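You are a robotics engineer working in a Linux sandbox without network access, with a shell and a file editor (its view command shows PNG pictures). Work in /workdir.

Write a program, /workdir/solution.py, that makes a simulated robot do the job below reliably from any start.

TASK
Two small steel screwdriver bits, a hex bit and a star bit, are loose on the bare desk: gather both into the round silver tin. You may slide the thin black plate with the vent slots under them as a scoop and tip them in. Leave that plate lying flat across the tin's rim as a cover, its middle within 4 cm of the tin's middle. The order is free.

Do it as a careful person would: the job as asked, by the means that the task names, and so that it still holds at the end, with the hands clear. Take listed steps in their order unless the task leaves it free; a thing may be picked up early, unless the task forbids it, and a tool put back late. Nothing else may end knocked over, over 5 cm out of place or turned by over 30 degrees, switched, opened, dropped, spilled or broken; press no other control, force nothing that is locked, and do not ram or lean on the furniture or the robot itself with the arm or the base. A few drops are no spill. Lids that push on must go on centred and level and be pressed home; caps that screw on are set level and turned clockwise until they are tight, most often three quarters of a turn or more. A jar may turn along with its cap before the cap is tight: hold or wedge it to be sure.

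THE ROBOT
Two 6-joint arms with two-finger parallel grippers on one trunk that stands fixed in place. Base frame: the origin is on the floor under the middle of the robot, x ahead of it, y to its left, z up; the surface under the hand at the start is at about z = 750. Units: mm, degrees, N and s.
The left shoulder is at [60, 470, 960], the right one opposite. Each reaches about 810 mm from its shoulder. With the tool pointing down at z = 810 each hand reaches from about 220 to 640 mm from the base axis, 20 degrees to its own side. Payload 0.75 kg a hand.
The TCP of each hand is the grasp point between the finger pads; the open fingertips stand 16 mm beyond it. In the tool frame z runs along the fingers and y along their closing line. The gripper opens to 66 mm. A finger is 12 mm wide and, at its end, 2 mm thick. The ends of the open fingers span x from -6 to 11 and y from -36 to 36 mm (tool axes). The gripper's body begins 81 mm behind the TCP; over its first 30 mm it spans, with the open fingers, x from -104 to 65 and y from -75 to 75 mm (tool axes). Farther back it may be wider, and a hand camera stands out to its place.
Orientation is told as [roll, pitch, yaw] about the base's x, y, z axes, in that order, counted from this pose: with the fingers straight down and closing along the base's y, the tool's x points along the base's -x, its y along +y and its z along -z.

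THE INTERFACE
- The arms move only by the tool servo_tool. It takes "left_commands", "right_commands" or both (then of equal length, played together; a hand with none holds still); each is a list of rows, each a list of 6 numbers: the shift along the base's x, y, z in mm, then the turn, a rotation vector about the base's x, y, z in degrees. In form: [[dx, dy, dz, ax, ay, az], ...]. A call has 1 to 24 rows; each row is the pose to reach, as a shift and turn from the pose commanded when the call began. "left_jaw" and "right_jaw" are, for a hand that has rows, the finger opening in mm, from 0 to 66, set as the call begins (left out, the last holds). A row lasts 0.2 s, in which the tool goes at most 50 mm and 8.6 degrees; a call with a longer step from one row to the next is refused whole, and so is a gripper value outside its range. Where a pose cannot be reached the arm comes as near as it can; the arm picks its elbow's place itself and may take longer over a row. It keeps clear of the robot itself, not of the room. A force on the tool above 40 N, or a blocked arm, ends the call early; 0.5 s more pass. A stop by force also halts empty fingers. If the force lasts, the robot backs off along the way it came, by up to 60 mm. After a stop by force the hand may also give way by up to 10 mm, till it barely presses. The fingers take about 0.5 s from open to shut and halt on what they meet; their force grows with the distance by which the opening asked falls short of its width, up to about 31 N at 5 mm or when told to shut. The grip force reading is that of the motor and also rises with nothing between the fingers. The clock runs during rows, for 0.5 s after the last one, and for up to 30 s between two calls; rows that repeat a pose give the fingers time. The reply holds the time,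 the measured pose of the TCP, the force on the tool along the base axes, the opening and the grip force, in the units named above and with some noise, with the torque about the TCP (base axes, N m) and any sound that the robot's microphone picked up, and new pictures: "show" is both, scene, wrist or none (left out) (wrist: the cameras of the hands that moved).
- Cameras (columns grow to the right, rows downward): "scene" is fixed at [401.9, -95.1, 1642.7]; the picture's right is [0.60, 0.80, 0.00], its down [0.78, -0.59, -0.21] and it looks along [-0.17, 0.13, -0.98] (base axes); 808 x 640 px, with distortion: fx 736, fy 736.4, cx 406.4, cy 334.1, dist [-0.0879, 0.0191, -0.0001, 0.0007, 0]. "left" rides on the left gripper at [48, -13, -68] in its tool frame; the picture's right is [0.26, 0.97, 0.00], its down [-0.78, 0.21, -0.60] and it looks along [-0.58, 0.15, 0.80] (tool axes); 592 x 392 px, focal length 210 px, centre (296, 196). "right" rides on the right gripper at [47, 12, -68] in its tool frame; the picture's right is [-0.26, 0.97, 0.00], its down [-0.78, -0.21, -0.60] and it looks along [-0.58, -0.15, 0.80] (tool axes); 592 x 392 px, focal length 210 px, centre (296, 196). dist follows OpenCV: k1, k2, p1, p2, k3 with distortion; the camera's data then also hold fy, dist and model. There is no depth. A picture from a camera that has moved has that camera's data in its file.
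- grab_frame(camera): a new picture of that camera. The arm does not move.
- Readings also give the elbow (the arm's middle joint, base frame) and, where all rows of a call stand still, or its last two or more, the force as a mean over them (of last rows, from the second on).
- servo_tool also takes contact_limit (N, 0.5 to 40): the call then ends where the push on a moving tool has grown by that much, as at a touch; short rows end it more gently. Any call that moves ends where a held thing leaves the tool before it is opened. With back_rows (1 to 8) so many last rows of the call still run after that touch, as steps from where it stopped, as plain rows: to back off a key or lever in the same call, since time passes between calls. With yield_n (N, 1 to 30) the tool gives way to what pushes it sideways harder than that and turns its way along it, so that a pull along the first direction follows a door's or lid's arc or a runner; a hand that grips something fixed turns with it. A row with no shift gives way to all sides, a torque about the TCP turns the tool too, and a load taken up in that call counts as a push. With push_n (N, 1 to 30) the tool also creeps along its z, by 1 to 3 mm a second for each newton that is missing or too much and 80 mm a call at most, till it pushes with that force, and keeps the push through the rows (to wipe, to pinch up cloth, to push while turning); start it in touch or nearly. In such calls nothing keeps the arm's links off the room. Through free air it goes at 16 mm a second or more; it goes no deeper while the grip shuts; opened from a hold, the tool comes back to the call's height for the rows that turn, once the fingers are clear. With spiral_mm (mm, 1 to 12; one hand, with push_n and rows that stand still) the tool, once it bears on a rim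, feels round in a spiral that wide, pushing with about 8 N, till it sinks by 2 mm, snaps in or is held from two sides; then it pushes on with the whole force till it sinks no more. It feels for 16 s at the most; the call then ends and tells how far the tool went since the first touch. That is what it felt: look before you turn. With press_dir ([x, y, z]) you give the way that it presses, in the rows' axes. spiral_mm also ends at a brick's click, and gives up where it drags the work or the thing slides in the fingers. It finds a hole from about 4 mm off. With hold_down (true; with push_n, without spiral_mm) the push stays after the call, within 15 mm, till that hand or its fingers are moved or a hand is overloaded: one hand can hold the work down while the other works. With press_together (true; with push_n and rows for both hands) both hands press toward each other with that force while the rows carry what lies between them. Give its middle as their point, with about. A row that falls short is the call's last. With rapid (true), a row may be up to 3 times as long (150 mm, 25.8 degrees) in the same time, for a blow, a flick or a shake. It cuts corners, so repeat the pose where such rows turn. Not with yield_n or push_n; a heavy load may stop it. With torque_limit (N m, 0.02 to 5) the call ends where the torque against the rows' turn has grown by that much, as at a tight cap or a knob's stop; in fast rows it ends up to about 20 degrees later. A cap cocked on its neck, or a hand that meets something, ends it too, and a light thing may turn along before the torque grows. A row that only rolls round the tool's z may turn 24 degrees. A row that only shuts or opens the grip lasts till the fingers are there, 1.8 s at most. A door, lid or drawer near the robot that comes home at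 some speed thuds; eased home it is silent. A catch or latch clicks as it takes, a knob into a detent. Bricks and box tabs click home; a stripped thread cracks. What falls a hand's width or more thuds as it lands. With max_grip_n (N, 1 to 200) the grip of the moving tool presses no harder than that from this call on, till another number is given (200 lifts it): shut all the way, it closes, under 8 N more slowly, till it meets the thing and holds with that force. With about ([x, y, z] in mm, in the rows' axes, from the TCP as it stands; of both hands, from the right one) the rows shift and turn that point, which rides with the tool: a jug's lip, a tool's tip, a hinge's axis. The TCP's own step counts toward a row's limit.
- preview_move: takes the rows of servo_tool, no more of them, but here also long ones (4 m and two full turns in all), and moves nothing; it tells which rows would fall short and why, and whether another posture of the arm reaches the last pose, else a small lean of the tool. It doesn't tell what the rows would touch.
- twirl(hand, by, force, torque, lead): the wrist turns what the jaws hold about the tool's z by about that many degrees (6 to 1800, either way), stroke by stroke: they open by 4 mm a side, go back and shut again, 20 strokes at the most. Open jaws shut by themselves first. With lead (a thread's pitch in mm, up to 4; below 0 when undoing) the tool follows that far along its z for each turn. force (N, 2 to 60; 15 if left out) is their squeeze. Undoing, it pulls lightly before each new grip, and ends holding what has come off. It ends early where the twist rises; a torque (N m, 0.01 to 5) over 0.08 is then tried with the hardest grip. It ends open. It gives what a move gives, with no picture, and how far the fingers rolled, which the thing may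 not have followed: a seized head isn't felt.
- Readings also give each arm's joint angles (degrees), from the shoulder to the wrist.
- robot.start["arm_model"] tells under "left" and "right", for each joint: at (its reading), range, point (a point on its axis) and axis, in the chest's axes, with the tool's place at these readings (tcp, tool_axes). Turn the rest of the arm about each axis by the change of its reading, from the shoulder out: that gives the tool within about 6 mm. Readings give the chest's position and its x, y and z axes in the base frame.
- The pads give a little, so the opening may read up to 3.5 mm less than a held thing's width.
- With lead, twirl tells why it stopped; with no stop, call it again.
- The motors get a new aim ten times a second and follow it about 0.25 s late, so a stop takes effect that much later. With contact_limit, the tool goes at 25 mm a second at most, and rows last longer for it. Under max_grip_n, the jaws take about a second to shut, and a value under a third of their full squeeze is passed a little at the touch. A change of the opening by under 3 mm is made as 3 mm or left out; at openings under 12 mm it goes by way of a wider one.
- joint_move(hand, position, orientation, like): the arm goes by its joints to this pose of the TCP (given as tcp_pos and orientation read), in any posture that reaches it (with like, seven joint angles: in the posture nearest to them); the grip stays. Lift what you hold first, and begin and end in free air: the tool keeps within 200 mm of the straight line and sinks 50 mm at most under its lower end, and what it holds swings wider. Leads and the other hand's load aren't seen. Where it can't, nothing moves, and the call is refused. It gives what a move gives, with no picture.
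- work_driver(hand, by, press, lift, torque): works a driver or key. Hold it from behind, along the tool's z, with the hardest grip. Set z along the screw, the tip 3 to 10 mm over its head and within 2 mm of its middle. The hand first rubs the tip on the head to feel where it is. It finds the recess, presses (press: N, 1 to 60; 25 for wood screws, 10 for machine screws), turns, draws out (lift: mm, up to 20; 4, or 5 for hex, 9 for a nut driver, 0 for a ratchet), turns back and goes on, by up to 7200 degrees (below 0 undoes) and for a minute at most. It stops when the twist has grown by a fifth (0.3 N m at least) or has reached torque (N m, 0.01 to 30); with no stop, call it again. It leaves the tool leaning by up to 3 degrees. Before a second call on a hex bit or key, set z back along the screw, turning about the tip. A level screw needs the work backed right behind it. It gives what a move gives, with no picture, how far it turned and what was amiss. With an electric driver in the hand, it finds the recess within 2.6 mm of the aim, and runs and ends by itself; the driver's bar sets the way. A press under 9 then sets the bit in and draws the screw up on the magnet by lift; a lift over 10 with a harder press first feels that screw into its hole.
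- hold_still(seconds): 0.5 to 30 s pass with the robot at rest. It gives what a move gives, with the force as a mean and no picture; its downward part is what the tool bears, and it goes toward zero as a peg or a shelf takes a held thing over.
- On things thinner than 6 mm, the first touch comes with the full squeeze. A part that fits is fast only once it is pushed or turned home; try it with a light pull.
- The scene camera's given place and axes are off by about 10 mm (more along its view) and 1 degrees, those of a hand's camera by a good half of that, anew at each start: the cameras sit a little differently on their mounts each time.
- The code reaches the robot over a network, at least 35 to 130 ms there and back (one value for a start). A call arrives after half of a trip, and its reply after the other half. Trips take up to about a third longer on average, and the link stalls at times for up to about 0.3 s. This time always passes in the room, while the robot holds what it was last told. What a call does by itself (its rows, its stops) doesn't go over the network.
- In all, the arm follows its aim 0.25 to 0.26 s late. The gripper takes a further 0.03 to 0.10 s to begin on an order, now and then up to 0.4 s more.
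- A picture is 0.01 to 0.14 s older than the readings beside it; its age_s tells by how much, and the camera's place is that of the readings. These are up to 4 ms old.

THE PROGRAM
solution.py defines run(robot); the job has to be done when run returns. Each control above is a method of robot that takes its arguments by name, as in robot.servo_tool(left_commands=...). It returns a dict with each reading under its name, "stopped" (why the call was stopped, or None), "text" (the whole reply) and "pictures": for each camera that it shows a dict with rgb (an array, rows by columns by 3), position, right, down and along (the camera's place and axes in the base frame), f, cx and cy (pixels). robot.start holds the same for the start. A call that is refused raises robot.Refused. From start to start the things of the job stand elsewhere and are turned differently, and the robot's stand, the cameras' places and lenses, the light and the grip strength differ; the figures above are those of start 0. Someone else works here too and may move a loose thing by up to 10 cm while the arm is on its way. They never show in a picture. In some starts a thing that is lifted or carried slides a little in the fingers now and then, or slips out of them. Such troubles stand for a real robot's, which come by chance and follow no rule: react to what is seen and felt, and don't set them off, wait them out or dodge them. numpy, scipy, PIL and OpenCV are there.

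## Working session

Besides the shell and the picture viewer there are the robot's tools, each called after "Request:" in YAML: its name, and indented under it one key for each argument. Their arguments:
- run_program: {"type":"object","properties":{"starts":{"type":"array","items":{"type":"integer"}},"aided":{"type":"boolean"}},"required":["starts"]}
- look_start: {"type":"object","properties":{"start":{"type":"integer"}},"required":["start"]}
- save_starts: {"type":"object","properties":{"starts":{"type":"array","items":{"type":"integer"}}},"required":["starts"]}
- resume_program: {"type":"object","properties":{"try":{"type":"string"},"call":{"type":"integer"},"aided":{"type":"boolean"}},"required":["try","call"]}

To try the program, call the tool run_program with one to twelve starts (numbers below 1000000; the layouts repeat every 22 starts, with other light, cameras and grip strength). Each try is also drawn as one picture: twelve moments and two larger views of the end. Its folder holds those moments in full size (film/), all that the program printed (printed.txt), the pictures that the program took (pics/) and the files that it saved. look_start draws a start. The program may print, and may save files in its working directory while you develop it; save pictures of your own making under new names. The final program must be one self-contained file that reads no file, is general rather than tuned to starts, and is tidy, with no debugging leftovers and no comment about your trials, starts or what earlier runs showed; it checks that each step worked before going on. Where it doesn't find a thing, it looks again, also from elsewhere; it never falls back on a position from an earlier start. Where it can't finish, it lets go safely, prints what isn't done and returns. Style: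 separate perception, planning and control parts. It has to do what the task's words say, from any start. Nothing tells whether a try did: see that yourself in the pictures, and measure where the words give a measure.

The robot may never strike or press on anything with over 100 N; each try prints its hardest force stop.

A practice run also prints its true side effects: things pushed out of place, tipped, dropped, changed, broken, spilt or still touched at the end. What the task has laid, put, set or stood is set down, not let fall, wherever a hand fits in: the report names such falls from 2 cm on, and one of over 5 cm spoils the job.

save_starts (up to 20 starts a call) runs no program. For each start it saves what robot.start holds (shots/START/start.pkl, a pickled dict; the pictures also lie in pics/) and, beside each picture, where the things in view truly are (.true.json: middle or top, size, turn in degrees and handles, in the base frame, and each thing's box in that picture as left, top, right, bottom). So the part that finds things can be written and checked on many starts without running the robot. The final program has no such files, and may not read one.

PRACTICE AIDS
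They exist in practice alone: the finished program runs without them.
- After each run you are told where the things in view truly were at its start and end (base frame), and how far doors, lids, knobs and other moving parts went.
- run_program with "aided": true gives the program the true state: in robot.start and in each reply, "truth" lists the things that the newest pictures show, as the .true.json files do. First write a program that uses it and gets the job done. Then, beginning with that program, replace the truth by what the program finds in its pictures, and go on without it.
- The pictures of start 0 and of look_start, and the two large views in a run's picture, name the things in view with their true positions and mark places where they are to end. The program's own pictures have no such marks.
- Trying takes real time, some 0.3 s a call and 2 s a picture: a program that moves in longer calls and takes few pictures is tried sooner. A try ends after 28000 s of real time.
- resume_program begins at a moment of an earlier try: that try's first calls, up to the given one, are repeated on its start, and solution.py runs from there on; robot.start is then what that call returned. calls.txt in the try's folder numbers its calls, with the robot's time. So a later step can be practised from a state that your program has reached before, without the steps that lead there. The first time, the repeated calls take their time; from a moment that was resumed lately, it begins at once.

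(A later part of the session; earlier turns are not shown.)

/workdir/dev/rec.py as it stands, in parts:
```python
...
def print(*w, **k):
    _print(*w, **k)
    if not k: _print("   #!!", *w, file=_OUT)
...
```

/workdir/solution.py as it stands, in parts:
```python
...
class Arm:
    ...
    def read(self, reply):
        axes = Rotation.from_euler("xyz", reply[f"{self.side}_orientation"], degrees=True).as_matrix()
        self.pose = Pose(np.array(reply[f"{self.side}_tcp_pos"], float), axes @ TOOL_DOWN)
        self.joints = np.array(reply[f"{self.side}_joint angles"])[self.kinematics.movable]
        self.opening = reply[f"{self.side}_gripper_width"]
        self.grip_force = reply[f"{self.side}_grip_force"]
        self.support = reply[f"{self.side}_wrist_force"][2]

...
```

```bash
cd /workdir && sed -n 960,1527p solution.py | head -c 29500
```

```text
    """A step did not work; the job looks at the desk again and goes on from what it sees."""


@dataclass
class Load:
    taken_at: Pose
    width: float


class Arm:
    """Moves one arm and looks through its camera. Poses are in the frame of its readings."""

    def __init__(self, robot, side):
        self.robot, self.side = robot, side
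        start = robot.start
        chest = Pose(np.array(start["chest position"]), np.array(start["chest axes"]).T)
        self.kinematics = Kinematics(start["arm_model"][side], chest)
        self.play = np.zeros(6)          # where each joint's command stands in its band, -1 to 1
        self.load = None
        self.desk_z = DESK_Z             # the desk's height as this arm reads it
        self.read(start)
        self.nominal_mount = self.pose.inverse() @ camera_pose(start["pictures"][side])
        self.mounts = []
        self.calibrate(start["pictures"][side])

    def read(self, reply):
        axes = Rotation.from_euler("xyz", reply[f"{self.side}_orientation"], degrees=True).as_matrix()
        self.pose = Pose(np.array(reply[f"{self.side}_tcp_pos"], float), axes @ TOOL_DOWN)
        self.joints = np.array(reply[f"{self.side}_joint angles"])[self.kinematics.movable]
        self.opening = reply[f"{self.side}_gripper_width"]
        self.grip_force = reply[f"{self.side}_grip_force"]
        self.support = reply[f"{self.side}_wrist_force"][2]

    # ---- Seeing

    def calibrate(self, picture):
        mount = locate_camera(picture, self.nominal_mount, self.opening)
        if mount is not None:
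            self.mounts.append(self.nominal_mount.step_to(mount))

    def look(self):
        picture = self.robot.grab_frame(camera=self.side)["pictures"][self.side]
        if self.load is None and len(self.mounts) < (5 if self.opening > JAW_OPEN - 2 else 1):
            self.calibrate(picture)
        change = np.median(self.mounts, axis=0) if self.mounts else np.zeros(6)
        view = View(picture, self.pose @ self.nominal_mount.moved(change[:3], change[3:]))
        return view.without_fingers(self.pose, self.opening)

    # ---- Moving

    def send(self, rows, jaw=None, **order):
        order[f"{self.side}_commands"] = np.round(rows, 3).tolist()
        if jaw is not None:
            order[f"{self.side}_jaw"] = float(jaw)
        reply = self.robot.servo_tool(**order)
        self.read(reply)
        if reply["stopped"]:
            raise StepFailed(f"the {self.side} arm was stopped: {reply['stopped']}")

    def lead(self, jacobian, play):
        """How far the commanded pose must lie from the wanted one."""
        angles = JOINT_BAND * play
        angles[1] = (angles[1] - SHOULDER_DROOP) * np.degrees(np.linalg.norm(jacobian[:2, 0])) / USUAL_REACH
        return jacobian @ angles

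    def move(self, target, pace=22.0, jaw=None):
        """Go straight to a pose; each joint's command leads by its friction band and its droop."""
        step = self.pose.step_to(target)
        count = int(np.ceil(max(np.linalg.norm(step[:3]) / pace, np.linalg.norm(step[3:]) / 4.5, 1)))
        if count > MOST_ROWS:
            self.move(self.pose.moved(step[:3] / 2, step[3:] / 2), pace, jaw)
            return self.move(target, pace)
        travel, play, rows = np.zeros(6), self.play, [np.zeros(6)]
        jacobian = self.kinematics.jacobian(self.joints)
        first = self.lead(jacobian, play)
        for row in range(1, count + 1):
            advance = np.linalg.solve(jacobian, step / count)
            travel += advance
            play = np.clip(play + advance / JOINT_STEP, -1, 1)
            jacobian = self.kinematics.jacobian(self.joints + travel)
            lead, done = self.lead(jacobian, play), step * row / count
            rotation = turn(lead[3:]) @ turn(done[3:]) @ turn(-first[3:])
            rows.append(np.r_[done[:3] + lead[:3] - first[:3], turn_vector(rotation)])
            if np.linalg.norm(rows[-1][:3] - rows[-2][:3]) > LONGEST_ROW:
                rows.insert(-1, (rows[-1] + rows[-2]) / 2)
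        self.send(rows[1:] + rows[-1:], jaw)
        self.reckon_play(play, travel, np.linalg.solve(jacobian, self.pose.step_to(target)))

    def reckon_play(self, play, travel, missed):
        """A joint that followed its command is at the edge of its band; one that fell short may be within it."""
        followed = (np.abs(play) == 1) & (play * (travel - missed) > JOINT_STEP)
        self.play = np.where(followed, play, np.clip(play + missed / JOINT_BAND, -1, 1))

    def settle(self, target, within=1.5, degrees=1.0, **options):
        """Move to a pose and correct till the readings agree with it."""
        for _ in range(4):
            self.move(target, **options)
            step = self.pose.step_to(target)
            if np.linalg.norm(step[:3]) < within and np.linalg.norm(step[3:]) < degrees:
                return
            if np.linalg.norm(step[:3]) > 30:
                break
        if np.linalg.norm(step[:3]) > 10:
            raise StepFailed(f"the {self.side} arm does not reach its goal")

    def height(self):
        """Of the lower fingertip over the desk."""
        return tips_height(self.pose, self.opening).min() - self.desk_z

    def rise(self, height):
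        """Go straight up till the fingertips are this high over the desk."""
        if height - self.height() > 3:
            self.settle(self.pose.moved((height - self.height()) * UP), within=4.0, degrees=3.0, pace=10)

    def carry(self, target):
        """Go level to over a pose, turning early and in short legs so that the height is kept."""
        self.rise(CARRY_HEIGHT)
        target = target.moved(UP * (self.desk_z + CARRY_HEIGHT - tips_height(target, self.opening).min()))
        start, step = self.pose, self.pose.step_to(target)
        leg = 1 / max(np.linalg.norm(step[:3]) / 60, np.linalg.norm(step[3:]) / 15, 1e-3)
        for share in np.arange(leg / 4, 1 - leg / 4, leg):
            self.move(start.moved(step[:3] * share, step[3:] * min(2 * share, 1)), pace=15)
        self.settle(target, within=3.0, degrees=1.5, pace=15)

    def touch_down(self, target, beyond):
        """Sink through a pose in short steps till something holds the hand up; False if nothing does."""
        if self.pose.at[2] > target.at[2] + 7:
            self.move(target.moved(4 * UP), pace=6)
        drops = []
        while self.pose.at[2] > target.at[2] - beyond:
            before = self.pose.at[2]
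            self.move(self.pose.moved(-2.5 * UP))
            drops.append(before - self.pose.at[2])
            stalled = len(drops) > 2 and drops[-2] < 1.0      # friction alone may hold up the first steps
            if drops[-1] < 0.7 and (stalled or self.support > FIRM_TOUCH):
                return True
        return False

    def nudge(self, shift, rotation=(0, 0, 0)):
        """Change the command a little, as for a hand that bears on something."""
        self.send(np.tile(np.r_[shift, rotation], (2, 1)))

    def ease_off(self):
        """Bear only lightly on what the hand has come down on."""
        self.nudge(2.5 * UP)
        if self.support > LIGHT_TOUCH:
            self.nudge(2.5 * UP)

    def slide(self, shift):
        """Move sideways, bearing down on what the fingertips rest on."""
        shift = shift + SLIDE_LAG * unit(shift)
        count = min(int(np.ceil(np.linalg.norm(shift) / 3)), MOST_ROWS - 4)
        shares = np.r_[np.zeros(4), np.arange(1, count + 1) / count, 1.0]
        self.send(np.outer(shares, np.r_[shift, 0, 0, 0]), push_n=SLIDE_PRESS, press_dir=[0, 0, -1])

    def park(self):
        """Go up and aside, out of the scene camera's view of the work."""
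        shoulder = self.kinematics.shoulder
        target = Pose(np.array([shoulder[0] + 170, 0.83 * shoulder[1], DESK_Z + 270]), tool_axes(0))
        if np.linalg.norm(target.at - self.pose.at) > 30:
            self.rise(TRAVEL_HEIGHT)
            self.move(target, jaw=JAW_OPEN)

    def approach(self, target):
        """Come with open fingers, above all things, to a pose over the desk."""
        if flat_distance(self.pose.at, target.at) > 60:
            self.rise(TRAVEL_HEIGHT)
            self.move(target.moved(30 * UP), jaw=JAW_OPEN)
        self.settle(target, within=4.0, degrees=2.0, jaw=JAW_OPEN)

    # ---- Gripping

    def set_jaw(self, opening):
        self.send(np.zeros((4, 6)), opening)

    def grip(self, width):
        """Close on a thing of this width; whether it is between the fingers."""
        self.load = Load(self.pose, width)
        self.set_jaw(max(width - 7, 0))
        return self.is_holding()

    def is_holding(self):
        return self.load is not None and -3.4 < self.opening - self.load.width < 3 and self.grip_force > 4

    def let_go(self):
        """Open just far enough to free the load, and go up; fingers that have met a wall first ease off it."""
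        wanted = min(self.load.width + 11, WIDEST_RELEASE)
        self.set_jaw(wanted)
        if self.opening < wanted - 1.2:
            self.set_jaw(max(self.opening - 3, 0))
        self.load = None
        self.rise(TRAVEL_HEIGHT)

    def put_back(self):
        """Set down where it was taken whatever is still held."""
        if self.is_holding():
            if flat_distance(self.pose.at, self.load.taken_at.at) > 10:
                self.carry(self.load.taken_at)
            self.touch_down(self.load.taken_at, 10)
        if self.load is not None:
            self.let_go()


# ======================================================================================
# The job
# ======================================================================================

MOST_TRIES = 16          # for the bits, and again for the plate
MOST_SLIDES = 5


class Job:
    def __init__(self, robot):
        self.robot = robot
        self.arms = [Arm(robot, side) for side in ("left", "right")]
        self.mishaps = StepFailed, robot.Refused, ValueError      # the last: a fit or a plan that breaks down
        self.rim = None                  # of the tin, as last seen
        self.ruled_out = []              # places where a close look showed no bit
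        self.misled = set()              # things that a close look did not find where the overview showed them
        self.released = 0                # bits let go inside the tin
        self.counted = 0                 # bits last seen inside the tin
        self.misses = 0                  # grasps that have failed in a row
        self.coverer = None              # the arm that has measured the tin for laying the plate
        self.slides = 0                  # times that the plate was slid into the open
        self.doubted = False             # the glimpse of the tin past the held plate is heeded only once
        self.roll_trim = 0.0             # of the tool on the plate, after a finger rode over its edge

    # ---- Finding things

    def clear_for(self, arm):
        """Park all arms but this one."""
        for other in self.arms:
            if other is not arm:
                other.park()
        return arm

    def stand_clear(self):
        self.clear_for(None)
        return True

    def overview(self):
        self.stand_clear()
        return View(self.robot.grab_frame(camera="scene")["pictures"]["scene"])

    def hand_views(self):
        """Views from the hands over all parts of the desk."""
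        for arm in self.arms:
            for tool in plan_search(arm.kinematics, arm.nominal_mount, arm.desk_z):
                self.clear_for(arm).approach(tool)
                yield arm.look()

    def search(self, find, overview, name):
        """Find a thing in the overview, else from the hands; the other way round after a false sighting."""
        views = chain(self.hand_views(), [overview]) if name in self.misled else chain([overview], self.hand_views())
        found = next(filter(None, map(find, views)), None)
        if found is None:
            raise StepFailed(f"the {name} is nowhere to be seen")
        return found.pose

    def not_there(self, name):
        self.misled ^= {name}
        return StepFailed(f"the {name} is not where it was seen")

    def loose_bit(self, view):
        """The likeliest bit on the desk that no close look has ruled out."""
        bits = [bit for bit in find_bits(view) if flat_distance(bit.pose.at, self.rim.at) > TIN_RADIUS
                and all(flat_distance(bit.pose.at, place) > 12 for place in self.ruled_out)]
        return max(bits, key=lambda bit: bit.score / (1 + (flat_distance(bit.pose.at, self.rim.at) / 250) ** 2),
                   default=None)

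    def follow_rim(self, arm, view):
        """Measure the tin from over it; gives how far it is from where it was expected."""
        rim = measure_tin(view, arm.desk_z, self.rim.at)
        if rim is None:
            raise self.not_there("tin")
        shift, self.rim = flat_distance(rim.at, self.rim.at), rim
        return shift

    def inspect_tin(self, arm):
        """Look into the tin with an empty hand: measure it and count the bits in it."""
        for _ in range(3):
            arm.approach(plan_look(arm.kinematics, arm.nominal_mount, self.rim.at, TRAVEL_HEIGHT - TIN_HEIGHT))
            view = arm.look()
            if self.follow_rim(arm, view) < 30:
                self.counted = count_bits_in_tin(view, self.rim)
                return
        raise StepFailed("the tin does not stay in place")

    # ---- The bits

    def gather_bits(self):
        """One step toward having all bits in the tin; True once they are."""
        overview = self.overview()
        self.rim = self.search(find_tin, overview, "tin")
        bit = self.loose_bit(overview)
        if bit is None:
            if self.all_bits_are_in():
                return True
            bit = next(filter(None, map(self.loose_bit, self.hand_views())), None)
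        if bit is None:
            self.ruled_out.clear()
            raise StepFailed("a bit is nowhere to be seen")
        arm = self.choose_arm_for_bit(bit.pose)
        self.pick_bit(arm, bit.pose)
        self.put_bit_in_tin(arm)
        self.inspect_tin(arm)
        return min(self.released, self.counted) >= BIT_COUNT

    def arms_at_tin(self):
        return [arm for arm in self.arms if plan_tin_visit(arm.kinematics, self.rim, tool_axes(0)) is not None]

    def all_bits_are_in(self):
        """Whether all were let go in the tin or are seen there; glare may hide one from one side."""
        for arm in self.arms_at_tin():
            if max(self.released, self.counted) < BIT_COUNT:
                self.inspect_tin(self.clear_for(arm))
        return max(self.released, self.counted) >= BIT_COUNT

    def choose_arm_for_bit(self, bit):
        costs = {}
        for arm in self.arms_at_tin():
            grasps = plan_bit_grasps(arm.kinematics, bit, arm.desk_z, tin_wall(self.rim))
            if grasps:
                costs[arm] = grasps[0].cost
        if not costs:
            self.ruled_out.append(bit.at)
            raise StepFailed("no arm reaches both the bit and the tin")
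        return self.clear_for(min(costs, key=costs.get))

    def choose_grasp(self, arm, bit, obstacles):
        """The best grasp; after a miss, another good one."""
        grasps = plan_bit_grasps(arm.kinematics, bit, arm.desk_z, obstacles)
        if not grasps:
            raise StepFailed("the bit is out of reach")
        return grasps[self.misses % len(grasps)]

    def close_in(self, arm, grasp, bit):
        """Come down over a bit in stages and measure it anew.

        The fingers' shadow may hide it in one of the stages, or make its thick end seem the thin one.
        """
        first = bit
        for height in (24, 11):
            arm.settle(grasp.pose(arm.kinematics, bit, arm.desk_z).moved(height * UP), within=2.0, pace=12,
                       jaw=grasp.opening)
            bit = pointing(nearest_bit(arm.look(), arm.desk_z, bit.at, 12) or bit, first.axes[:, 0])
        if bit is first:
            raise StepFailed("the bit is no longer where it was")
        return bit

    def pick_bit(self, arm, guess):
        kinematics = arm.kinematics
        grasp = self.choose_grasp(arm, guess, tin_wall(self.rim))
        arm.approach(grasp.pose(kinematics, guess, arm.desk_z).moved(LOOK_HEIGHT * UP))
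        view = arm.look()
        bit = nearest_bit(view, arm.desk_z, guess.at, 45)
        if bit is None:
            self.ruled_out.append(guess.at)
            raise StepFailed("no bit lies where one was seen")
        rim = self.rim.moved((bit.at - guess.at) * [1, 1, 0])
        rim = measure_tin(view, arm.desk_z, rim.at) or rim
        plate = measure_plate(view, arm.desk_z, bit.at, rim)
        grasp = self.choose_grasp(arm, bit, find_obstacles(view, arm.desk_z, bit.at, rim, plate))
        self.misses += 1
        bit = self.close_in(arm, grasp, bit)
        if not arm.touch_down(grasp.pose(kinematics, bit, arm.desk_z), 12) or arm.height() > 8:
            raise StepFailed("the fingers did not come down on the desk")
        desk_z = arm.desk_z + arm.height()
        if not arm.grip(grasp.width):
            raise StepFailed("the fingers missed the bit")
        arm.desk_z, self.misses = desk_z, 0
        self.rim = lying(*rim.at[:2], desk_z + TIN_HEIGHT)

    def put_bit_in_tin(self, arm):
        aside = 0 if arm.load.width > BIT_WIDTH else 10 * (-1) ** self.released
        for _ in range(4):
            axes = plan_tin_visit(arm.kinematics, self.rim, arm.pose.axes)
            if axes is None:
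                raise StepFailed("the tin is out of reach")
            arm.carry(over_tin_floor(self.rim, axes, aside))
            if self.follow_rim(arm, arm.look()) < 8:
                break
        else:
            raise StepFailed("the tin does not stay in place")
        arm.settle(over_tin_floor(self.rim, axes, aside), within=3.0, degrees=2.0, pace=8)
        if not arm.is_holding():
            raise StepFailed("the bit has slipped out")
        arm.let_go()
        self.released += 1

    # ---- The plate

    def cover_tin(self):
        """One try at laying the plate on the tin; True once it is seen lying there."""
        overview = self.overview()
        plate = self.search(find_plate, overview, "plate")
        if self.coverer is None or not is_at_tin(plate, self.rim):
            self.rim = self.search(find_tin, overview, "tin")
            arm, self.coverer = self.choose_arm_for_plate(plate), None
            self.inspect_tin(arm)
            self.coverer = arm
        arm = self.clear_for(self.coverer)
        view, plate = self.inspect_plate(arm, plate)
        if covers(plate, self.rim):
            return True
        propped = is_propped(plate, self.rim)
        if not propped:
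            plate = self.make_room(arm, view, plate)
        laid = plan_laying(arm.kinematics, plate, self.rim)
        if not self.lay_plate(arm, self.pick_plate(arm, plate), laid):
            self.coverer = arm if propped else None
            raise StepFailed("the tin is not under the plate")
        _, plate = self.inspect_plate(arm, laid)
        if not covers(plate, self.rim):
            raise StepFailed("the plate does not lie flat on the rim")
        return True

    def choose_arm_for_plate(self, plate):
        grasps = {arm: plan_plate_grasps(arm.kinematics, plate, self.rim) for arm in self.arms}
        able = [arm for arm in self.arms if grasps[arm]]
        if not able:
            raise StepFailed("no arm reaches both the plate and the tin")
        return self.clear_for(min(able, key=lambda arm: grasps[arm][0].cost))

    def choose_grip(self, arm, plate):
        """The tool's pose on the plate for the best grasp; after a miss, for another good one."""
        grasps = plan_plate_grasps(arm.kinematics, plate, self.rim)
        if not grasps:
            self.coverer = None
            raise StepFailed("the plate is out of reach")
        return grasps[self.misses % len(grasps)].grip

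    def look_at_plate(self, arm, expected):
        for height in (LOOK_HEIGHT, LOOK_HEIGHT + 45):
            arm.approach(plan_plate_look(arm.kinematics, expected, self.rim, height))
            view = arm.look()
            plate = measure_plate(view, arm.desk_z, expected.at, self.rim)
            if plate is not None:
                return view, arm.kinematics.facing(plate)
        raise self.not_there("plate")

    def inspect_plate(self, arm, expected):
        """Look from right over the plate; gives the view and the plate's pose. A tin under it is measured too."""
        for _ in range(4):
            view, plate = self.look_at_plate(arm, expected)
            if flat_distance(plate.at, expected.at) < 16:
                fit = is_at_tin(plate, self.rim) and fit_rim(view.without(plate_corners(plate, 1)), self.rim)
                if fit and fit.matched.sum() >= 36:
                    self.rim = lying(*fit.pose.at)
                return view, plate
            expected = plate
        raise StepFailed("the plate does not stay in place")

    def follow_plate(self, arm, plate):
        fit = track_plate(arm.look(), plate, self.rim)
        if fit is None:
            raise StepFailed("the plate is no longer where it was")
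        return fit.pose

    def make_room(self, arm, view, plate):
        """Where a finger has no room beside the plate, slide the plate into the open."""
        grip = self.choose_grip(arm, plate)
        shift = plan_plate_shift(arm.kinematics, plate, grip,
                                 find_obstacles(view, arm.desk_z, plate.at, self.rim, plate))
        if shift is None or self.slides >= MOST_SLIDES:
            return plate
        self.slides += 1
        on_plate = tips_at(plate.at, plate.axes @ grip.axes)
        arm.settle(on_plate.moved(20 * UP), within=3.0, pace=12, jaw=14)
        if not arm.touch_down(on_plate.moved(4 * UP), 14):
            raise StepFailed("the fingertips do not meet the plate")
        arm.slide(shift)
        arm.rise(LOOK_HEIGHT)
        return self.make_room(arm, *self.inspect_plate(arm, plate.moved(shift)))

    def level_fingertips(self, arm, plate, grip):
        """Roll the hand till both fingertips can catch the plate's edges; gives the plate's pose, or None."""
        for _ in range(5):
            plate = self.follow_plate(arm, plate)
            _, aside, high, roll = grip.step_to(plate.inverse() @ arm.pose)[:4]
            if abs(aside) > 4.5 or arm.support > HARD_TOUCH:
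                break
            if high + abs(roll) / 2 < -2 or (high < 0.8 and abs(roll) < 0.45):
                return plate
            arm.nudge(-np.clip(2 * high - 0.5, 0, 2.5) * UP, -np.clip(roll, -1.5, 1.5) * plate.axes[:, 0])
        return None

    def pick_plate(self, arm, plate):
        """Pinch the plate's long edges; gives its pose in the hand."""
        grip = self.choose_grip(arm, plate).moved(np.zeros(3), [self.roll_trim, 0, 0])
        self.misses += 1
        arm.settle((plate @ grip).moved(42 * UP), within=3.0, degrees=1.5, pace=12)
        plate = self.follow_plate(arm, plate)
        arm.settle((plate @ grip).moved(20 * UP), within=2.0, degrees=0.6, pace=12)
        for _ in range(4):
            plate = self.follow_plate(arm, plate)
            arm.settle((plate @ grip).moved(6 * UP), within=1.5, degrees=0.4, pace=12)
            plate = self.follow_plate(arm, plate)
            if arm.touch_down(plate @ grip, 2 if is_propped(plate, self.rim) else 4):
                arm.ease_off()
            between_fingers = self.level_fingertips(arm, plate, grip)
            if between_fingers is not None:
                break
            arm.move(arm.pose.moved(12 * UP))
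        else:
            raise StepFailed("the fingertips do not come level beside the plate")
        x, _, z = arm.pose.to_inner(between_fingers.at)
        if not arm.grip(PLATE_WIDTH):
            pushed = plate.to_inner(self.follow_plate(arm, plate).at)[1]
            self.roll_trim -= 0.6 * np.sign(pushed)
            raise StepFailed("the fingers missed the plate's edges")
        self.misses = 0
        return Pose(np.array([x, 0.0, z]), grip.axes.T)

    def lay_plate(self, arm, held, laid):
        """Set the held plate down on the rim; False, with the plate still held, if the tin is not there."""
        if not arm.kinematics.reaches(laid @ held.inverse(), -0.02):
            raise StepFailed("the tin is out of reach")
        drooping = tips_height(arm.pose).min() - plate_corners(arm.pose @ held)[:, 2].min()
        arm.rise(CARRY_HEIGHT + max(drooping - 8, 0))
        arm.carry(laid @ held.inverse())
        view = arm.look()
        fit = track_plate(view, arm.pose @ held, self.rim)
        if fit is not None and fit.share > 0.75:
            held = arm.pose.inverse() @ fit.pose
        if not self.doubted and tin_has_left(view.without(plate_corners(arm.pose @ held, 1)), self.rim):
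            self.doubted = True
            return False
        if not arm.touch_down(laid @ held.inverse(), 10):
            return False
        arm.nudge(4 * UP)
        arm.let_go()
        return True

    # ---- The whole

    def persist(self, step):
        """Repeat a step till it reports success; after a mishap, free the hands and start it afresh."""
        for _ in range(MOST_TRIES):
            try:
                if step():
                    return True
            except self.mishaps as mishap:
                print(f"Trying again: {mishap}.")
                self.free_hands()
        return False

    def free_hands(self):
        for arm in self.arms:
            for _ in range(3):
                try:
                    arm.put_back()
                    arm.rise(TRAVEL_HEIGHT)
                    break
                except self.mishaps as mishap:
                    print(f"While letting go: {mishap}.")

    def run(self):
        if not self.persist(self.gather_bits):
            print("Not done: not both bits are in the tin.")
        if self.rim is None or not self.persist(self.cover_tin):
            print("Not done: the plate does not cover the tin.")
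        if not self.persist(self.stand_clear):
            print("Not done: the hands are not parked.")


def run(robot):
    Job(robot).run()
```

```bash
cd /workdir && cat > /tmp/unused.py <<'E'
import ast,re,collections
src=open('solution.py').read(); t=ast.parse(src)
names=collections.Counter()
for n in ast.walk(t):
    if isinstance(n,ast.Name) and isinstance(n.ctx,ast.Load): names[n.id]+=1
    if isinstance(n,ast.Attribute) and isinstance(n.ctx,ast.Load): names[n.attr]+=1
for n in ast.walk(t):
    if isinstance(n,(ast.FunctionDef,ast.ClassDef)) and not names[n.name] and not n.name.startswith('__'): print('unused def',n.name)
    if isinstance(n,ast.Name) and isinstance(n.ctx,ast.Store) and not names[n.id] and n.id!='_': print('unused var',n.id,n.lineno)
    if isinstance(n,ast.Attribute) and isinstance(n.ctx,ast.Store) and not names[n.attr]: print('unused attr',n.attr,n.lineno)
    if isinstance(n,(ast.Import,ast.ImportFrom)):
        for a in n.names:
            if not names[a.asname or a.name]: print('unused import',a.name)
    if isinstance(n,ast.FunctionDef):
        used={m.id for m in ast.walk(n) if isinstance(m,ast.Name) and isinstance(m.ctx,ast.Load)}
        for a in n.args.args:
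            if a.arg not in used and a.arg!='self': print('unused arg',n.name,a.arg)
        for m in ast.walk(n):
            if isinstance(m,ast.Name) and isinstance(m.ctx,ast.Store) and m.id not in used and m.id!='_': print('unused local',n.name,m.id)
print('longest line',max(map(len,src.splitlines())))
E
python3 /tmp/unused.py; md5sum solution.py; cp solution.py /workdir/final_v1.py; cat dev/sum.sh; cat dev/tins.py; ls -d */ ; ls runs 2>/dev/null | tail -3
```

```text
longest line 121
8a28cbf525da0184bd78f6ca645def78  solution.py
#!/bin/bash
for d in /workdir/runs/$1_*; do echo "== $(basename $d): $(sed -E 's/Trying again: //; s/; the commanded.*//; s/the (left|right) arm was stopped: stopped in row [0-9]+ \((left|right) hand\): //' $d/printed.txt | uniq -c | tr -s ' ' | tr '\n' ';')"; done
exec(open('/workdir/dev/lib.py').read())
ims=[];lab=[]
for r in sorted(x for p in sys.argv[1:] for x in glob.glob(f'/workdir/runs/{p}*')):
    L=load(os.path.basename(r))
    o=[o for o in L.values() if any(s[0]=='count_bits_in_tin' for s in o.get('spy',[]))][-1]
    s=[s for s in o['spy'] if s[0]=='count_bits_in_tin'][0];rim=Pose(*s[2][0])
    ims.append(u8(TopView(view_of(o),rim.at[2]-24,0.5,rim.at,55).rgb));lab.append(os.path.basename(r)[4:]+' n='+s[1])
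sheet(ims,6 if len(ims)>8 else 4,lab,'/tmp/t.png')
__pycache__/
dev/
pics/
runs/
shots/
src/
src_ctx2/
src_ctx4/
src_ctx6/
src_ctx7/
start0/
030_start1019
030_start1021
030_start1043
```

Request:
run_program:
  starts: [90,91,92,93,94,95,96,97,98,99,100,101]

```text
start 90: the program ran to its end; ended at 146 s after 98 calls; force stops 0; side effects: none; picture: runs/031_start90/film.png
truly, at the start (base frame, mm): hex bit middle [496.0, -90.0, 752.0], turned -90.0 degrees; screw tin middle [395.0, -37.0, 764.0], turned -34.0 degrees; star bit middle [466.0, 100.0, 752.0], turned -90.0 degrees; memory cover middle [400.0, 180.0, 751.0], turned -90.0 degrees; rubber pad middle [425.0, -43.0, 753.0], turned 51.0 degrees; stickered netbook right touchpad button middle [509.0, 231.0, 775.0], slid to -0.0 (shut 0.0, open 1.0); stickered netbook left touchpad button middle [502.0, 271.0, 775.0], slid to -0.0 (shut 0.0, open 1.0); dusting brush middle [468.0, -181.0, 756.0], turned 23.0 degrees; toothbrush middle [492.0, -233.0, 756.0], turned 21.0 degrees; stickered netbook lid middle [598.0, 268.0, 782.0], turned to -0.0 degrees (shut 0.0, open 115.0); stickered netbook top cover middle [593.0, 267.0, 765.0], turned -80.0 degrees; plain netbook right touchpad button middle [354.0, 443.0, 775.0], slid to -0.0 (shut 0.0, open 1.0); stickered netbook middle [605.0, 269.0, 762.0], turned -80.0 degrees; long flat screwdriver middle [534.0, -266.0, 763.0], turned 30.0 degrees; plain netbook left touchpad button middle [335.0, 478.0, 775.0], slid to -0.0 (shut 0.0, open 1.0); plain netbook power button middle [528.0, 439.0, 776.0], slid to -0.0 (shut 0.0, open 1.0)
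truly, at the end (base frame, mm): screw tin middle [395.0, -38.0, 764.0], turned -33.0 degrees; star bit middle [386.0, -45.0, 754.0], turned -147.0 degrees; memory cover middle [393.0, -38.0, 778.0], turned -93.0 degrees; plain netbook right touchpad button middle [354.0, 443.0, 775.0], slid to -0.0 (shut 0.0, open 1.0); plain netbook left touchpad button middle [335.0, 478.0, 775.0], slid to -0.0 (shut 0.0, open 1.0); plain netbook top cover middle [415.0, 499.0, 765.0], turned -61.0 degrees; plain netbook middle [420.0, 502.0, 761.0], turned -61.0 degrees; spare netbook keyboard middle [435.0, -480.0, 752.0], turned -86.0 degrees; plain netbook power button middle [528.0, 439.0, 776.0], slid to -0.0 (shut 0.0, open 1.0); toothbrush middle [492.0, -233.0, 756.0], turned 21.0 degrees; plain netbook lid middle [548.0, 572.0, 843.0], turned to 134.3 degrees (shut 0.0, open 115.0); dusting brush middle [468.0, -181.0, 756.0], turned 23.0 degrees
truly, parts that move: stickered netbook right touchpad button slides from 0 (shut) to 1 (open) mm: -0 at the start, -0 to -0 on the way, -0 at the end; stickered netbook left touchpad button slides from 0 (shut) to 1 (open) mm: -0 at the start, -0 to -0 on the way, -0 at the end; stickered netbook lid turns from 0 (shut) to 115 (open) degrees: -0 at the start, -0 to -0 on the way, -0 at the end; plain netbook right touchpad button slides from 0 (shut) to 1 (open) mm: -0 at the start, -0 to -0 on the way, -0 at the end; plain netbook left touchpad button slides from 0 (shut) to 1 (open) mm: -0 at the start, -0 to -0 on the way, -0 at the end; plain netbook power button slides from 0 (shut) to 1 (open) mm: -0 at the start, -0 to -0 on the way, -0 at the end; plain netbook lid turns from 0 (shut) to 115 (open) degrees: 134.3 at the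 start, 134.3 to 134.3 on the way, 134.3 at the end; power supply switch turns from -12 (shut) to 12 (open) degrees: -12 at the start, -12 to -12 on the way, -12 at the end

start 91: the program ran to its end; ended at 160 s after 112 calls; force stops 0; side effects: none; picture: runs/031_start91/film.png
truly, at the start (base frame, mm): hex bit middle [446.0, -140.0, 752.0], turned -90.0 degrees; screw tin middle [338.0, -22.0, 764.0], turned 91.0 degrees; star bit middle [416.0, 50.0, 752.0], turned -90.0 degrees; memory cover middle [350.0, 130.0, 751.0], turned -90.0 degrees; dusting brush middle [418.0, -231.0, 756.0], turned 23.0 degrees; stickered netbook left touchpad button middle [452.0, 221.0, 775.0], slid to -0.0 (shut 0.0, open 1.0); stickered netbook right touchpad button middle [459.0, 182.0, 775.0], slid to -0.0 (shut 0.0, open 1.0); toothbrush middle [442.0, -283.0, 756.0], turned 21.0 degrees; rubber pad middle [326.0, 6.0, 753.0], turned 176.0 degrees; stickered netbook lid middle [548.0, 218.0, 782.0], turned to -0.0 degrees (shut 0.0, open 115.0); stickered netbook top cover middle [543.0, 217.0, 765.0], turned -80.0 degrees; stickered netbook middle [555.0, 219.0, 762.0], turned -80.0 degrees; long flat screwdriver middle [484.0, -316.0, 763.0], turned 30.0 degrees; plain netbook right touchpad button middle [304.0, 393.0, 775.0], slid to -0.0 (shut 0.0, open 1.0); plain netbook left touchpad button middle [285.0, 428.0, 775.0], slid to -0.0 (shut 0.0, open 1.0); charging plug middle [636.0, -210.0, 756.0], turned 8.0 degrees
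truly, at the end (base frame, mm): screw tin middle [338.0, -23.0, 764.0], turned 91.0 degrees; memory cover middle [340.0, -25.0, 778.0], turned -92.0 degrees; plain netbook top cover middle [365.0, 449.0, 765.0], turned -61.0 degrees; plain netbook middle [370.0, 452.0, 761.0], turned -61.0 degrees; spare netbook keyboard middle [385.0, -530.0, 752.0], turned -86.0 degrees; toothbrush middle [442.0, -283.0, 756.0], turned 21.0 degrees; stickered netbook left touchpad button middle [452.0, 221.0, 775.0], slid to -0.0 (shut 0.0, open 1.0); dusting brush middle [418.0, -231.0, 756.0], turned 23.0 degrees; stickered netbook right touchpad button middle [459.0, 182.0, 775.0], slid to -0.0 (shut 0.0, open 1.0); long flat screwdriver middle [484.0, -316.0, 763.0], turned 30.0 degrees; stickered netbook lid middle [548.0, 218.0, 782.0], turned to -0.0 degrees (shut 0.0, open 115.0); stickered netbook top cover middle [543.0, 217.0, 765.0], turned -80.0 degrees; stickered netbook middle [555.0, 219.0, 762.0], turned -80.0 degrees
truly, parts that move: stickered netbook left touchpad button slides from 0 (shut) to 1 (open) mm: -0 at the start, -0 to -0 on the way, -0 at the end; stickered netbook right touchpad button slides from 0 (shut) to 1 (open) mm: -0 at the start, -0 to -0 on the way, -0 at the end; stickered netbook lid turns from 0 (shut) to 115 (open) degrees: -0 at the start, -0 to -0 on the way, -0 at the end; plain netbook right touchpad button slides from 0 (shut) to 1 (open) mm: -0 at the start, -0 to -0 on the way, -0 at the end; plain netbook left touchpad button slides from 0 (shut) to 1 (open) mm: -0 at the start, -0 to -0 on the way, -0 at the end; plain netbook lid turns from 0 (shut) to 115 (open) degrees: 134.3 at the start, 134.3 to 134.3 on the way, 134.3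 at the end; power supply switch turns from -12 (shut) to 12 (open) degrees: -12 at the start, -12 to -12 on the way, -12 at the end

start 92: the program ran to its end; ended at 144 s after 100 calls; force stops 0; side effects: none; picture: runs/031_start92/film.png
truly, at the start (base frame, mm): hex bit middle [496.0, -40.0, 752.0], turned -90.0 degrees; screw tin middle [429.0, 39.0, 764.0], turned 29.0 degrees; star bit middle [466.0, 150.0, 752.0], turned -90.0 degrees; memory cover middle [400.0, 230.0, 751.0], turned -90.0 degrees; stickered netbook left touchpad button middle [502.0, 321.0, 775.0], slid to -0.0 (shut 0.0, open 1.0); stickered netbook right touchpad button middle [509.0, 282.0, 775.0], slid to -0.0 (shut 0.0, open 1.0); stickered netbook lid middle [598.0, 318.0, 782.0], turned to -0.0 degrees (shut 0.0, open 115.0); stickered netbook top cover middle [593.0, 317.0, 765.0], turned -80.0 degrees; stickered netbook middle [605.0, 319.0, 762.0], turned -80.0 degrees; dusting brush middle [468.0, -131.0, 756.0], turned 23.0 degrees; toothbrush middle [492.0, -183.0, 756.0], turned 21.0 degrees; plain netbook power button middle [528.0, 490.0, 776.0], slid to -0.0 (shut 0.0, open 1.0); plain netbook right touchpad button middle [354.0, 493.0, 775.0], slid to -0.0 (shut 0.0, open 1.0); rubber pad middle [448.0, 62.0, 753.0], turned 114.0 degrees; plain netbook top cover middle [415.0, 549.0, 765.0], turned -61.0 degrees; plain netbook left touchpad button middle [335.0, 528.0, 775.0], slid to -0.0 (shut 0.0, open 1.0)
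truly, at the end (base frame, mm): screw tin middle [430.0, 38.0, 764.0], turned 28.0 degrees; memory cover middle [431.0, 39.0, 778.0], turned -75.0 degrees; plain netbook right touchpad button middle [354.0, 493.0, 775.0], slid to -0.0 (shut 0.0, open 1.0); plain netbook top cover middle [415.0, 549.0, 765.0], turned -61.0 degrees; spare netbook keyboard middle [435.0, -430.0, 752.0], turned -86.0 degrees; plain netbook middle [420.0, 552.0, 761.0], turned -61.0 degrees; stickered netbook left touchpad button middle [502.0, 321.0, 775.0], slid to -0.0 (shut 0.0, open 1.0); stickered netbook right touchpad button middle [509.0, 282.0, 775.0], slid to -0.0 (shut 0.0, open 1.0); plain netbook power button middle [528.0, 490.0, 776.0], slid to -0.0 (shut 0.0, open 1.0); toothbrush middle [492.0, -183.0, 756.0], turned 21.0 degrees; plain netbook lid middle [548.0, 622.0, 843.0], turned to 134.3 degrees (shut 0.0, open 115.0); stickered netbook top cover middle [593.0, 317.0, 765.0], turned -80.0 degrees; stickered netbook lid middle [598.0, 318.0, 782.0], turned to -0.0 degrees (shut 0.0, open 115.0)
truly, parts that move: stickered netbook left touchpad button slides from 0 (shut) to 1 (open) mm: -0 at the start, -0 to -0 on the way, -0 at the end; stickered netbook right touchpad button slides from 0 (shut) to 1 (open) mm: -0 at the start, -0 to -0 on the way, -0 at the end; stickered netbook lid turns from 0 (shut) to 115 (open) degrees: -0 at the start, -0 to -0 on the way, -0 at the end; plain netbook power button slides from 0 (shut) to 1 (open) mm: -0 at the start, -0 to -0 on the way, -0 at the end; plain netbook right touchpad button slides from 0 (shut) to 1 (open) mm: -0 at the start, -0 to -0 on the way, -0 at the end; plain netbook left touchpad button slides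 from 0 (shut) to 1 (open) mm: -0 at the start, -0 to -0 on the way, -0 at the end; plain netbook lid turns from 0 (shut) to 115 (open) degrees: 134.3 at the start, 134.3 to 134.3 on the way, 134.3 at the end; power supply switch turns from -12 (shut) to 12 (open) degrees: -12 at the start, -12 to -12 on the way, -12 at the end

start 93: the program ran to its end; ended at 236 s after 172 calls; force stops 0; side effects: none; picture: runs/031_start93/film.png
truly, at the start (base frame, mm): hex bit middle [446.0, -140.0, 752.0], turned -90.0 degrees; screw tin middle [377.0, -37.0, 764.0], turned -5.0 degrees; star bit middle [416.0, 50.0, 752.0], turned -90.0 degrees; memory cover middle [350.0, 130.0, 751.0], turned -90.0 degrees; dusting brush middle [418.0, -231.0, 756.0], turned 23.0 degrees; toothbrush middle [442.0, -283.0, 756.0], turned 21.0 degrees; rubber pad middle [406.0, -28.0, 753.0], turned 81.0 degrees; stickered netbook right touchpad button middle [459.0, 181.0, 775.0], slid to -0.0 (shut 0.0, open 1.0); long flat screwdriver middle [484.0, -316.0, 763.0], turned 30.0 degrees; stickered netbook left touchpad button middle [452.0, 221.0, 775.0], slid to -0.0 (shut 0.0, open 1.0); stickered netbook lid middle [548.0, 218.0, 782.0], turned to -0.0 degrees (shut 0.0, open 115.0); plain netbook right touchpad button middle [304.0, 393.0, 775.0], slid to -0.0 (shut 0.0, open 1.0); stickered netbook top cover middle [543.0, 217.0, 765.0], turned -80.0 degrees; charging plug middle [636.0, -210.0, 756.0], turned 8.0 degrees; stickered netbook middle [555.0, 219.0, 762.0], turned -80.0 degrees; plain netbook left touchpad button middle [285.0, 428.0, 775.0], slid to -0.0 (shut 0.0, open 1.0)
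truly, at the end (base frame, mm): screw tin middle [377.0, -37.0, 764.0], turned -4.0 degrees; memory cover middle [377.0, -38.0, 778.0], turned -82.0 degrees; plain netbook left touchpad button middle [285.0, 428.0, 775.0], slid to -0.0 (shut 0.0, open 1.0); plain netbook right touchpad button middle [304.0, 393.0, 775.0], slid to -0.0 (shut 0.0, open 1.0); plain netbook top cover middle [365.0, 449.0, 765.0], turned -61.0 degrees; plain netbook middle [370.0, 452.0, 761.0], turned -61.0 degrees; spare netbook keyboard middle [385.0, -530.0, 752.0], turned -86.0 degrees; plain netbook lid middle [498.0, 522.0, 843.0], turned to 134.3 degrees (shut 0.0, open 115.0); plain netbook power button middle [478.0, 389.0, 776.0], slid to -0.0 (shut 0.0, open 1.0); toothbrush middle [442.0, -283.0, 756.0], turned 21.0 degrees; stickered netbook left touchpad button middle [452.0, 221.0, 775.0], slid to -0.0 (shut 0.0, open 1.0); dusting brush middle [418.0, -231.0, 756.0], turned 23.0 degrees; stickered netbook right touchpad button middle [459.0, 181.0, 775.0], slid to -0.0 (shut 0.0, open 1.0); long flat screwdriver middle [484.0, -316.0, 763.0], turned 30.0 degrees; stickered netbook lid middle [548.0, 218.0, 782.0], turned to -0.0 degrees (shut 0.0, open 115.0); stickered netbook top cover middle [543.0, 217.0, 765.0], turned -80.0 degrees
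truly, parts that move: stickered netbook right touchpad button slides from 0 (shut) to 1 (open) mm: -0 at the start, -0 to -0 on the way, -0 at the end; stickered netbook left touchpad button slides from 0 (shut) to 1 (open) mm: -0 at the start, -0 to -0 on the way, -0 at the end; stickered netbook lid turns from 0 (shut) to 115 (open) degrees: -0 at the start, -0 to -0 on the way, -0 at the end; plain netbook right touchpad button slides from 0 (shut) to 1 (open) mm: -0 at the start, -0 to -0 on the way, -0 at the end; plain netbook left touchpad button slides from 0 (shut) to 1 (open) mm: -0 at the start, -0 to -0 on the way, -0 at the end; plain netbook power button slides from 0 (shut) to 1 (open) mm: -0 at the start, -0 to -0 on the way, -0 at the end; plain netbook lid turns from 0 (shut) to 115 (open) degrees: 134.3 at the start, 134.3 to 134.3 on the way, 134.3 at the end; power supply switch turns from -12 (shut) to 12 (open) degrees: -12 at the start, -12 to -12 on the way, -12 at the end
Trying again: the left arm was stopped: stopped in row 3 (left hand): the held thing left the tool; the commanded pose is now the measured one.
Trying again: the left arm was stopped: stopped in row 6 (left hand): the held thing left the tool; the commanded pose is now the measured one.

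start 94: the program ran to its end; ended at 241 s after 166 calls; force stops 0; side effects: none; picture: runs/031_start94/film.png
truly, at the start (base frame, mm): hex bit middle [446.0, -90.0, 752.0], turned -90.0 degrees; screw tin middle [364.0, -46.0, 764.0], turned -133.0 degrees; star bit middle [416.0, 100.0, 752.0], turned -90.0 degrees; memory cover middle [350.0, 180.0, 751.0], turned -90.0 degrees; dusting brush middle [418.0, -181.0, 756.0], turned 23.0 degrees; toothbrush middle [442.0, -233.0, 756.0], turned 21.0 degrees; rubber pad middle [353.0, -74.0, 753.0], turned -48.0 degrees; long flat screwdriver middle [484.0, -266.0, 763.0], turned 30.0 degrees; charging plug middle [636.0, -160.0, 756.0], turned 8.0 degrees; stickered netbook lid middle [548.0, 268.0, 782.0], turned to -0.0 degrees (shut 0.0, open 115.0); stickered netbook top cover middle [543.0, 267.0, 765.0], turned -80.0 degrees; spare netbook keyboard middle [385.0, -480.0, 752.0], turned -86.0 degrees; stickered netbook middle [555.0, 269.0, 762.0], turned -80.0 degrees; plain netbook right touchpad button middle [304.0, 443.0, 775.0], slid to -0.0 (shut 0.0, open 1.0); voltage dial middle [773.0, -172.0, 842.0], turned to 0.0 degrees (shut 0.0, open 240.0); charging lead middle [715.0, -281.0, 753.0]
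truly, at the end (base frame, mm): hex bit middle [356.0, -37.0, 754.0], turned -88.0 degrees; screw tin middle [368.0, -48.0, 764.0], turned -133.0 degrees; star bit middle [363.0, -53.0, 754.0], turned -135.0 degrees; memory cover middle [376.0, -46.0, 778.0], turned -85.0 degrees; plain netbook right touchpad button middle [304.0, 443.0, 775.0], slid to -0.0 (shut 0.0, open 1.0); plain netbook left touchpad button middle [285.0, 478.0, 775.0], slid to -0.0 (shut 0.0, open 1.0); plain netbook top cover middle [365.0, 499.0, 765.0], turned -61.0 degrees; plain netbook middle [370.0, 502.0, 761.0], turned -61.0 degrees; spare netbook keyboard middle [385.0, -480.0, 752.0], turned -86.0 degrees; stickered netbook left touchpad button middle [452.0, 271.0, 775.0], slid to -0.0 (shut 0.0, open 1.0); stickered netbook right touchpad button middle [459.0, 231.0, 775.0], slid to -0.0 (shut 0.0, open 1.0); toothbrush middle [442.0, -233.0, 756.0], turned 21.0 degrees; plain netbook lid middle [498.0, 572.0, 843.0], turned to 134.3 degrees (shut 0.0, open 115.0); dusting brush middle [418.0, -181.0, 756.0], turned 23.0 degrees; stickered netbook lid middle [548.0, 268.0, 782.0], turned to -0.0 degrees (shut 0.0, open 115.0); stickered netbook top cover middle [543.0, 267.0, 765.0], turned -80.0 degrees
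truly, parts that move: stickered netbook lid turns from 0 (shut) to 115 (open) degrees: -0 at the start, -0 to -0 on the way, -0 at the end; plain netbook right touchpad button slides from 0 (shut) to 1 (open) mm: -0 at the start, -0 to -0 on the way, -0 at the end; voltage dial turns from 0 (shut) to 240 (open) degrees: 0 at the start, 0 to 0 on the way, 0 at the end; plain netbook left touchpad button slides from 0 (shut) to 1 (open) mm: -0 at the start, -0 to -0 on the way, -0 at the end; plain netbook lid turns from 0 (shut) to 115 (open) degrees: 134.3 at the start, 134.3 to 134.3 on the way, 134.3 at the end; stickered netbook left touchpad button slides from 0 (shut) to 1 (open) mm: -0 at the start, -0 to -0 on the way, -0 at the end; stickered netbook right touchpad button slides from 0 (shut) to 1 (open) mm: -0 at the start, -0 to -0 on the way, -0 at the end; power supply switch turns from -12 (shut) to 12 (open) degrees: -12 at the start, -12 to -12 on the way, -12 at the end
Trying again: the plate is no longer where it was.
Trying again: the left arm was stopped: stopped in row 6 (left hand): the held thing left the tool; the commanded pose is now the measured one.

start 95: the program ran to its end; ended at 152 s after 107 calls; force stops 0; side effects: none; picture: runs/031_start95/film.png
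truly, at the start (base frame, mm): hex bit middle [446.0, -140.0, 752.0], turned -90.0 degrees; screw tin middle [341.0, -27.0, 764.0], turned -24.0 degrees; star bit middle [416.0, 50.0, 752.0], turned -90.0 degrees; memory cover middle [350.0, 130.0, 751.0], turned -90.0 degrees; rubber pad middle [371.0, -28.0, 753.0], turned 61.0 degrees; dusting brush middle [418.0, -231.0, 756.0], turned 23.0 degrees; toothbrush middle [442.0, -283.0, 756.0], turned 21.0 degrees; stickered netbook right touchpad button middle [459.0, 182.0, 775.0], slid to -0.0 (shut 0.0, open 1.0); stickered netbook left touchpad button middle [452.0, 221.0, 775.0], slid to -0.0 (shut 0.0, open 1.0); long flat screwdriver middle [484.0, -316.0, 763.0], turned 30.0 degrees; stickered netbook lid middle [548.0, 218.0, 782.0], turned to -0.0 degrees (shut 0.0, open 115.0); stickered netbook top cover middle [543.0, 217.0, 765.0], turned -80.0 degrees; plain netbook right touchpad button middle [304.0, 393.0, 775.0], slid to -0.0 (shut 0.0, open 1.0); stickered netbook middle [555.0, 219.0, 762.0], turned -80.0 degrees; charging plug middle [636.0, -210.0, 756.0], turned 8.0 degrees
truly, at the end (base frame, mm): screw tin middle [341.0, -28.0, 764.0], turned -24.0 degrees; star bit middle [349.0, -20.0, 754.0], turned -151.0 degrees; memory cover middle [342.0, -31.0, 778.0], turned -96.0 degrees; plain netbook left touchpad button middle [285.0, 428.0, 775.0], slid to -0.0 (shut 0.0, open 1.0); plain netbook right touchpad button middle [304.0, 393.0, 775.0], slid to -0.0 (shut 0.0, open 1.0); plain netbook top cover middle [365.0, 449.0, 765.0], turned -61.0 degrees; plain netbook middle [370.0, 452.0, 761.0], turned -61.0 degrees; spare netbook keyboard middle [385.0, -530.0, 752.0], turned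 -86.0 degrees; plain netbook lid middle [498.0, 522.0, 843.0], turned to 134.3 degrees (shut 0.0, open 115.0); plain netbook power button middle [478.0, 390.0, 776.0], slid to -0.0 (shut 0.0, open 1.0); toothbrush middle [442.0, -283.0, 756.0], turned 21.0 degrees; stickered netbook left touchpad button middle [452.0, 221.0, 775.0], slid to -0.0 (shut 0.0, open 1.0); dusting brush middle [418.0, -231.0, 756.0], turned 23.0 degrees; stickered netbook right touchpad button middle [459.0, 182.0, 775.0], slid to -0.0 (shut 0.0, open 1.0); long flat screwdriver middle [484.0, -316.0, 763.0], turned 30.0 degrees; stickered netbook lid middle [548.0, 218.0, 782.0], turned to -0.0 degrees (shut 0.0, open 115.0)
truly, parts that move: stickered netbook right touchpad button slides from 0 (shut) to 1 (open) mm: -0 at the start, -0 to -0 on the way, -0 at the end; stickered netbook left touchpad button slides from 0 (shut) to 1 (open) mm: -0 at the start, -0 to -0 on the way, -0 at the end; stickered netbook lid turns from 0 (shut) to 115 (open) degrees: -0 at the start, -0 to -0 on the way, -0 at the end; plain netbook right touchpad button slides from 0 (shut) to 1 (open) mm: -0 at the start, -0 to -0 on the way, -0 at the end; plain netbook left touchpad button slides from 0 (shut) to 1 (open) mm: -0 at the start, -0 to -0 on the way, -0 at the end; plain netbook lid turns from 0 (shut) to 115 (open) degrees: 134.3 at the start, 134.3 to 134.3 on the way, 134.3 at the end; plain netbook power button slides from 0 (shut) to 1 (open) mm: -0 at the start, -0 to -0 on the way, -0 at the end; power supply switch turns from -12 (shut) to 12 (open) degrees: -12 at the start, -12 to -12 on the way, -12 at the end

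start 96: the program ran to its end; ended at 232 s after 162 calls; force stops 0; side effects: none; picture: runs/031_start96/film.png
truly, at the start (base frame, mm): hex bit middle [446.0, -140.0, 752.0], turned -90.0 degrees; screw tin middle [425.0, -61.0, 764.0], turned 92.0 degrees; star bit middle [416.0, 50.0, 752.0], turned -90.0 degrees; memory cover middle [350.0, 130.0, 751.0], turned -90.0 degrees; stickered netbook right touchpad button middle [459.0, 181.0, 775.0], slid to -0.0 (shut 0.0, open 1.0); stickered netbook left touchpad button middle [452.0, 221.0, 775.0], slid to -0.0 (shut 0.0, open 1.0); rubber pad middle [413.0, -33.0, 753.0], turned 177.0 degrees; stickered netbook lid middle [548.0, 218.0, 782.0], turned to -0.0 degrees (shut 0.0, open 115.0); stickered netbook top cover middle [543.0, 217.0, 765.0], turned -80.0 degrees; dusting brush middle [418.0, -231.0, 756.0], turned 23.0 degrees; stickered netbook middle [555.0, 219.0, 762.0], turned -80.0 degrees; toothbrush middle [442.0, -283.0, 756.0], turned 21.0 degrees; plain netbook right touchpad button middle [304.0, 393.0, 775.0], slid to -0.0 (shut 0.0, open 1.0); long flat screwdriver middle [484.0, -316.0, 763.0], turned 30.0 degrees; plain netbook power button middle [478.0, 389.0, 776.0], slid to -0.0 (shut 0.0, open 1.0); plain netbook left touchpad button middle [285.0, 428.0, 775.0], slid to -0.0 (shut 0.0, open 1.0)
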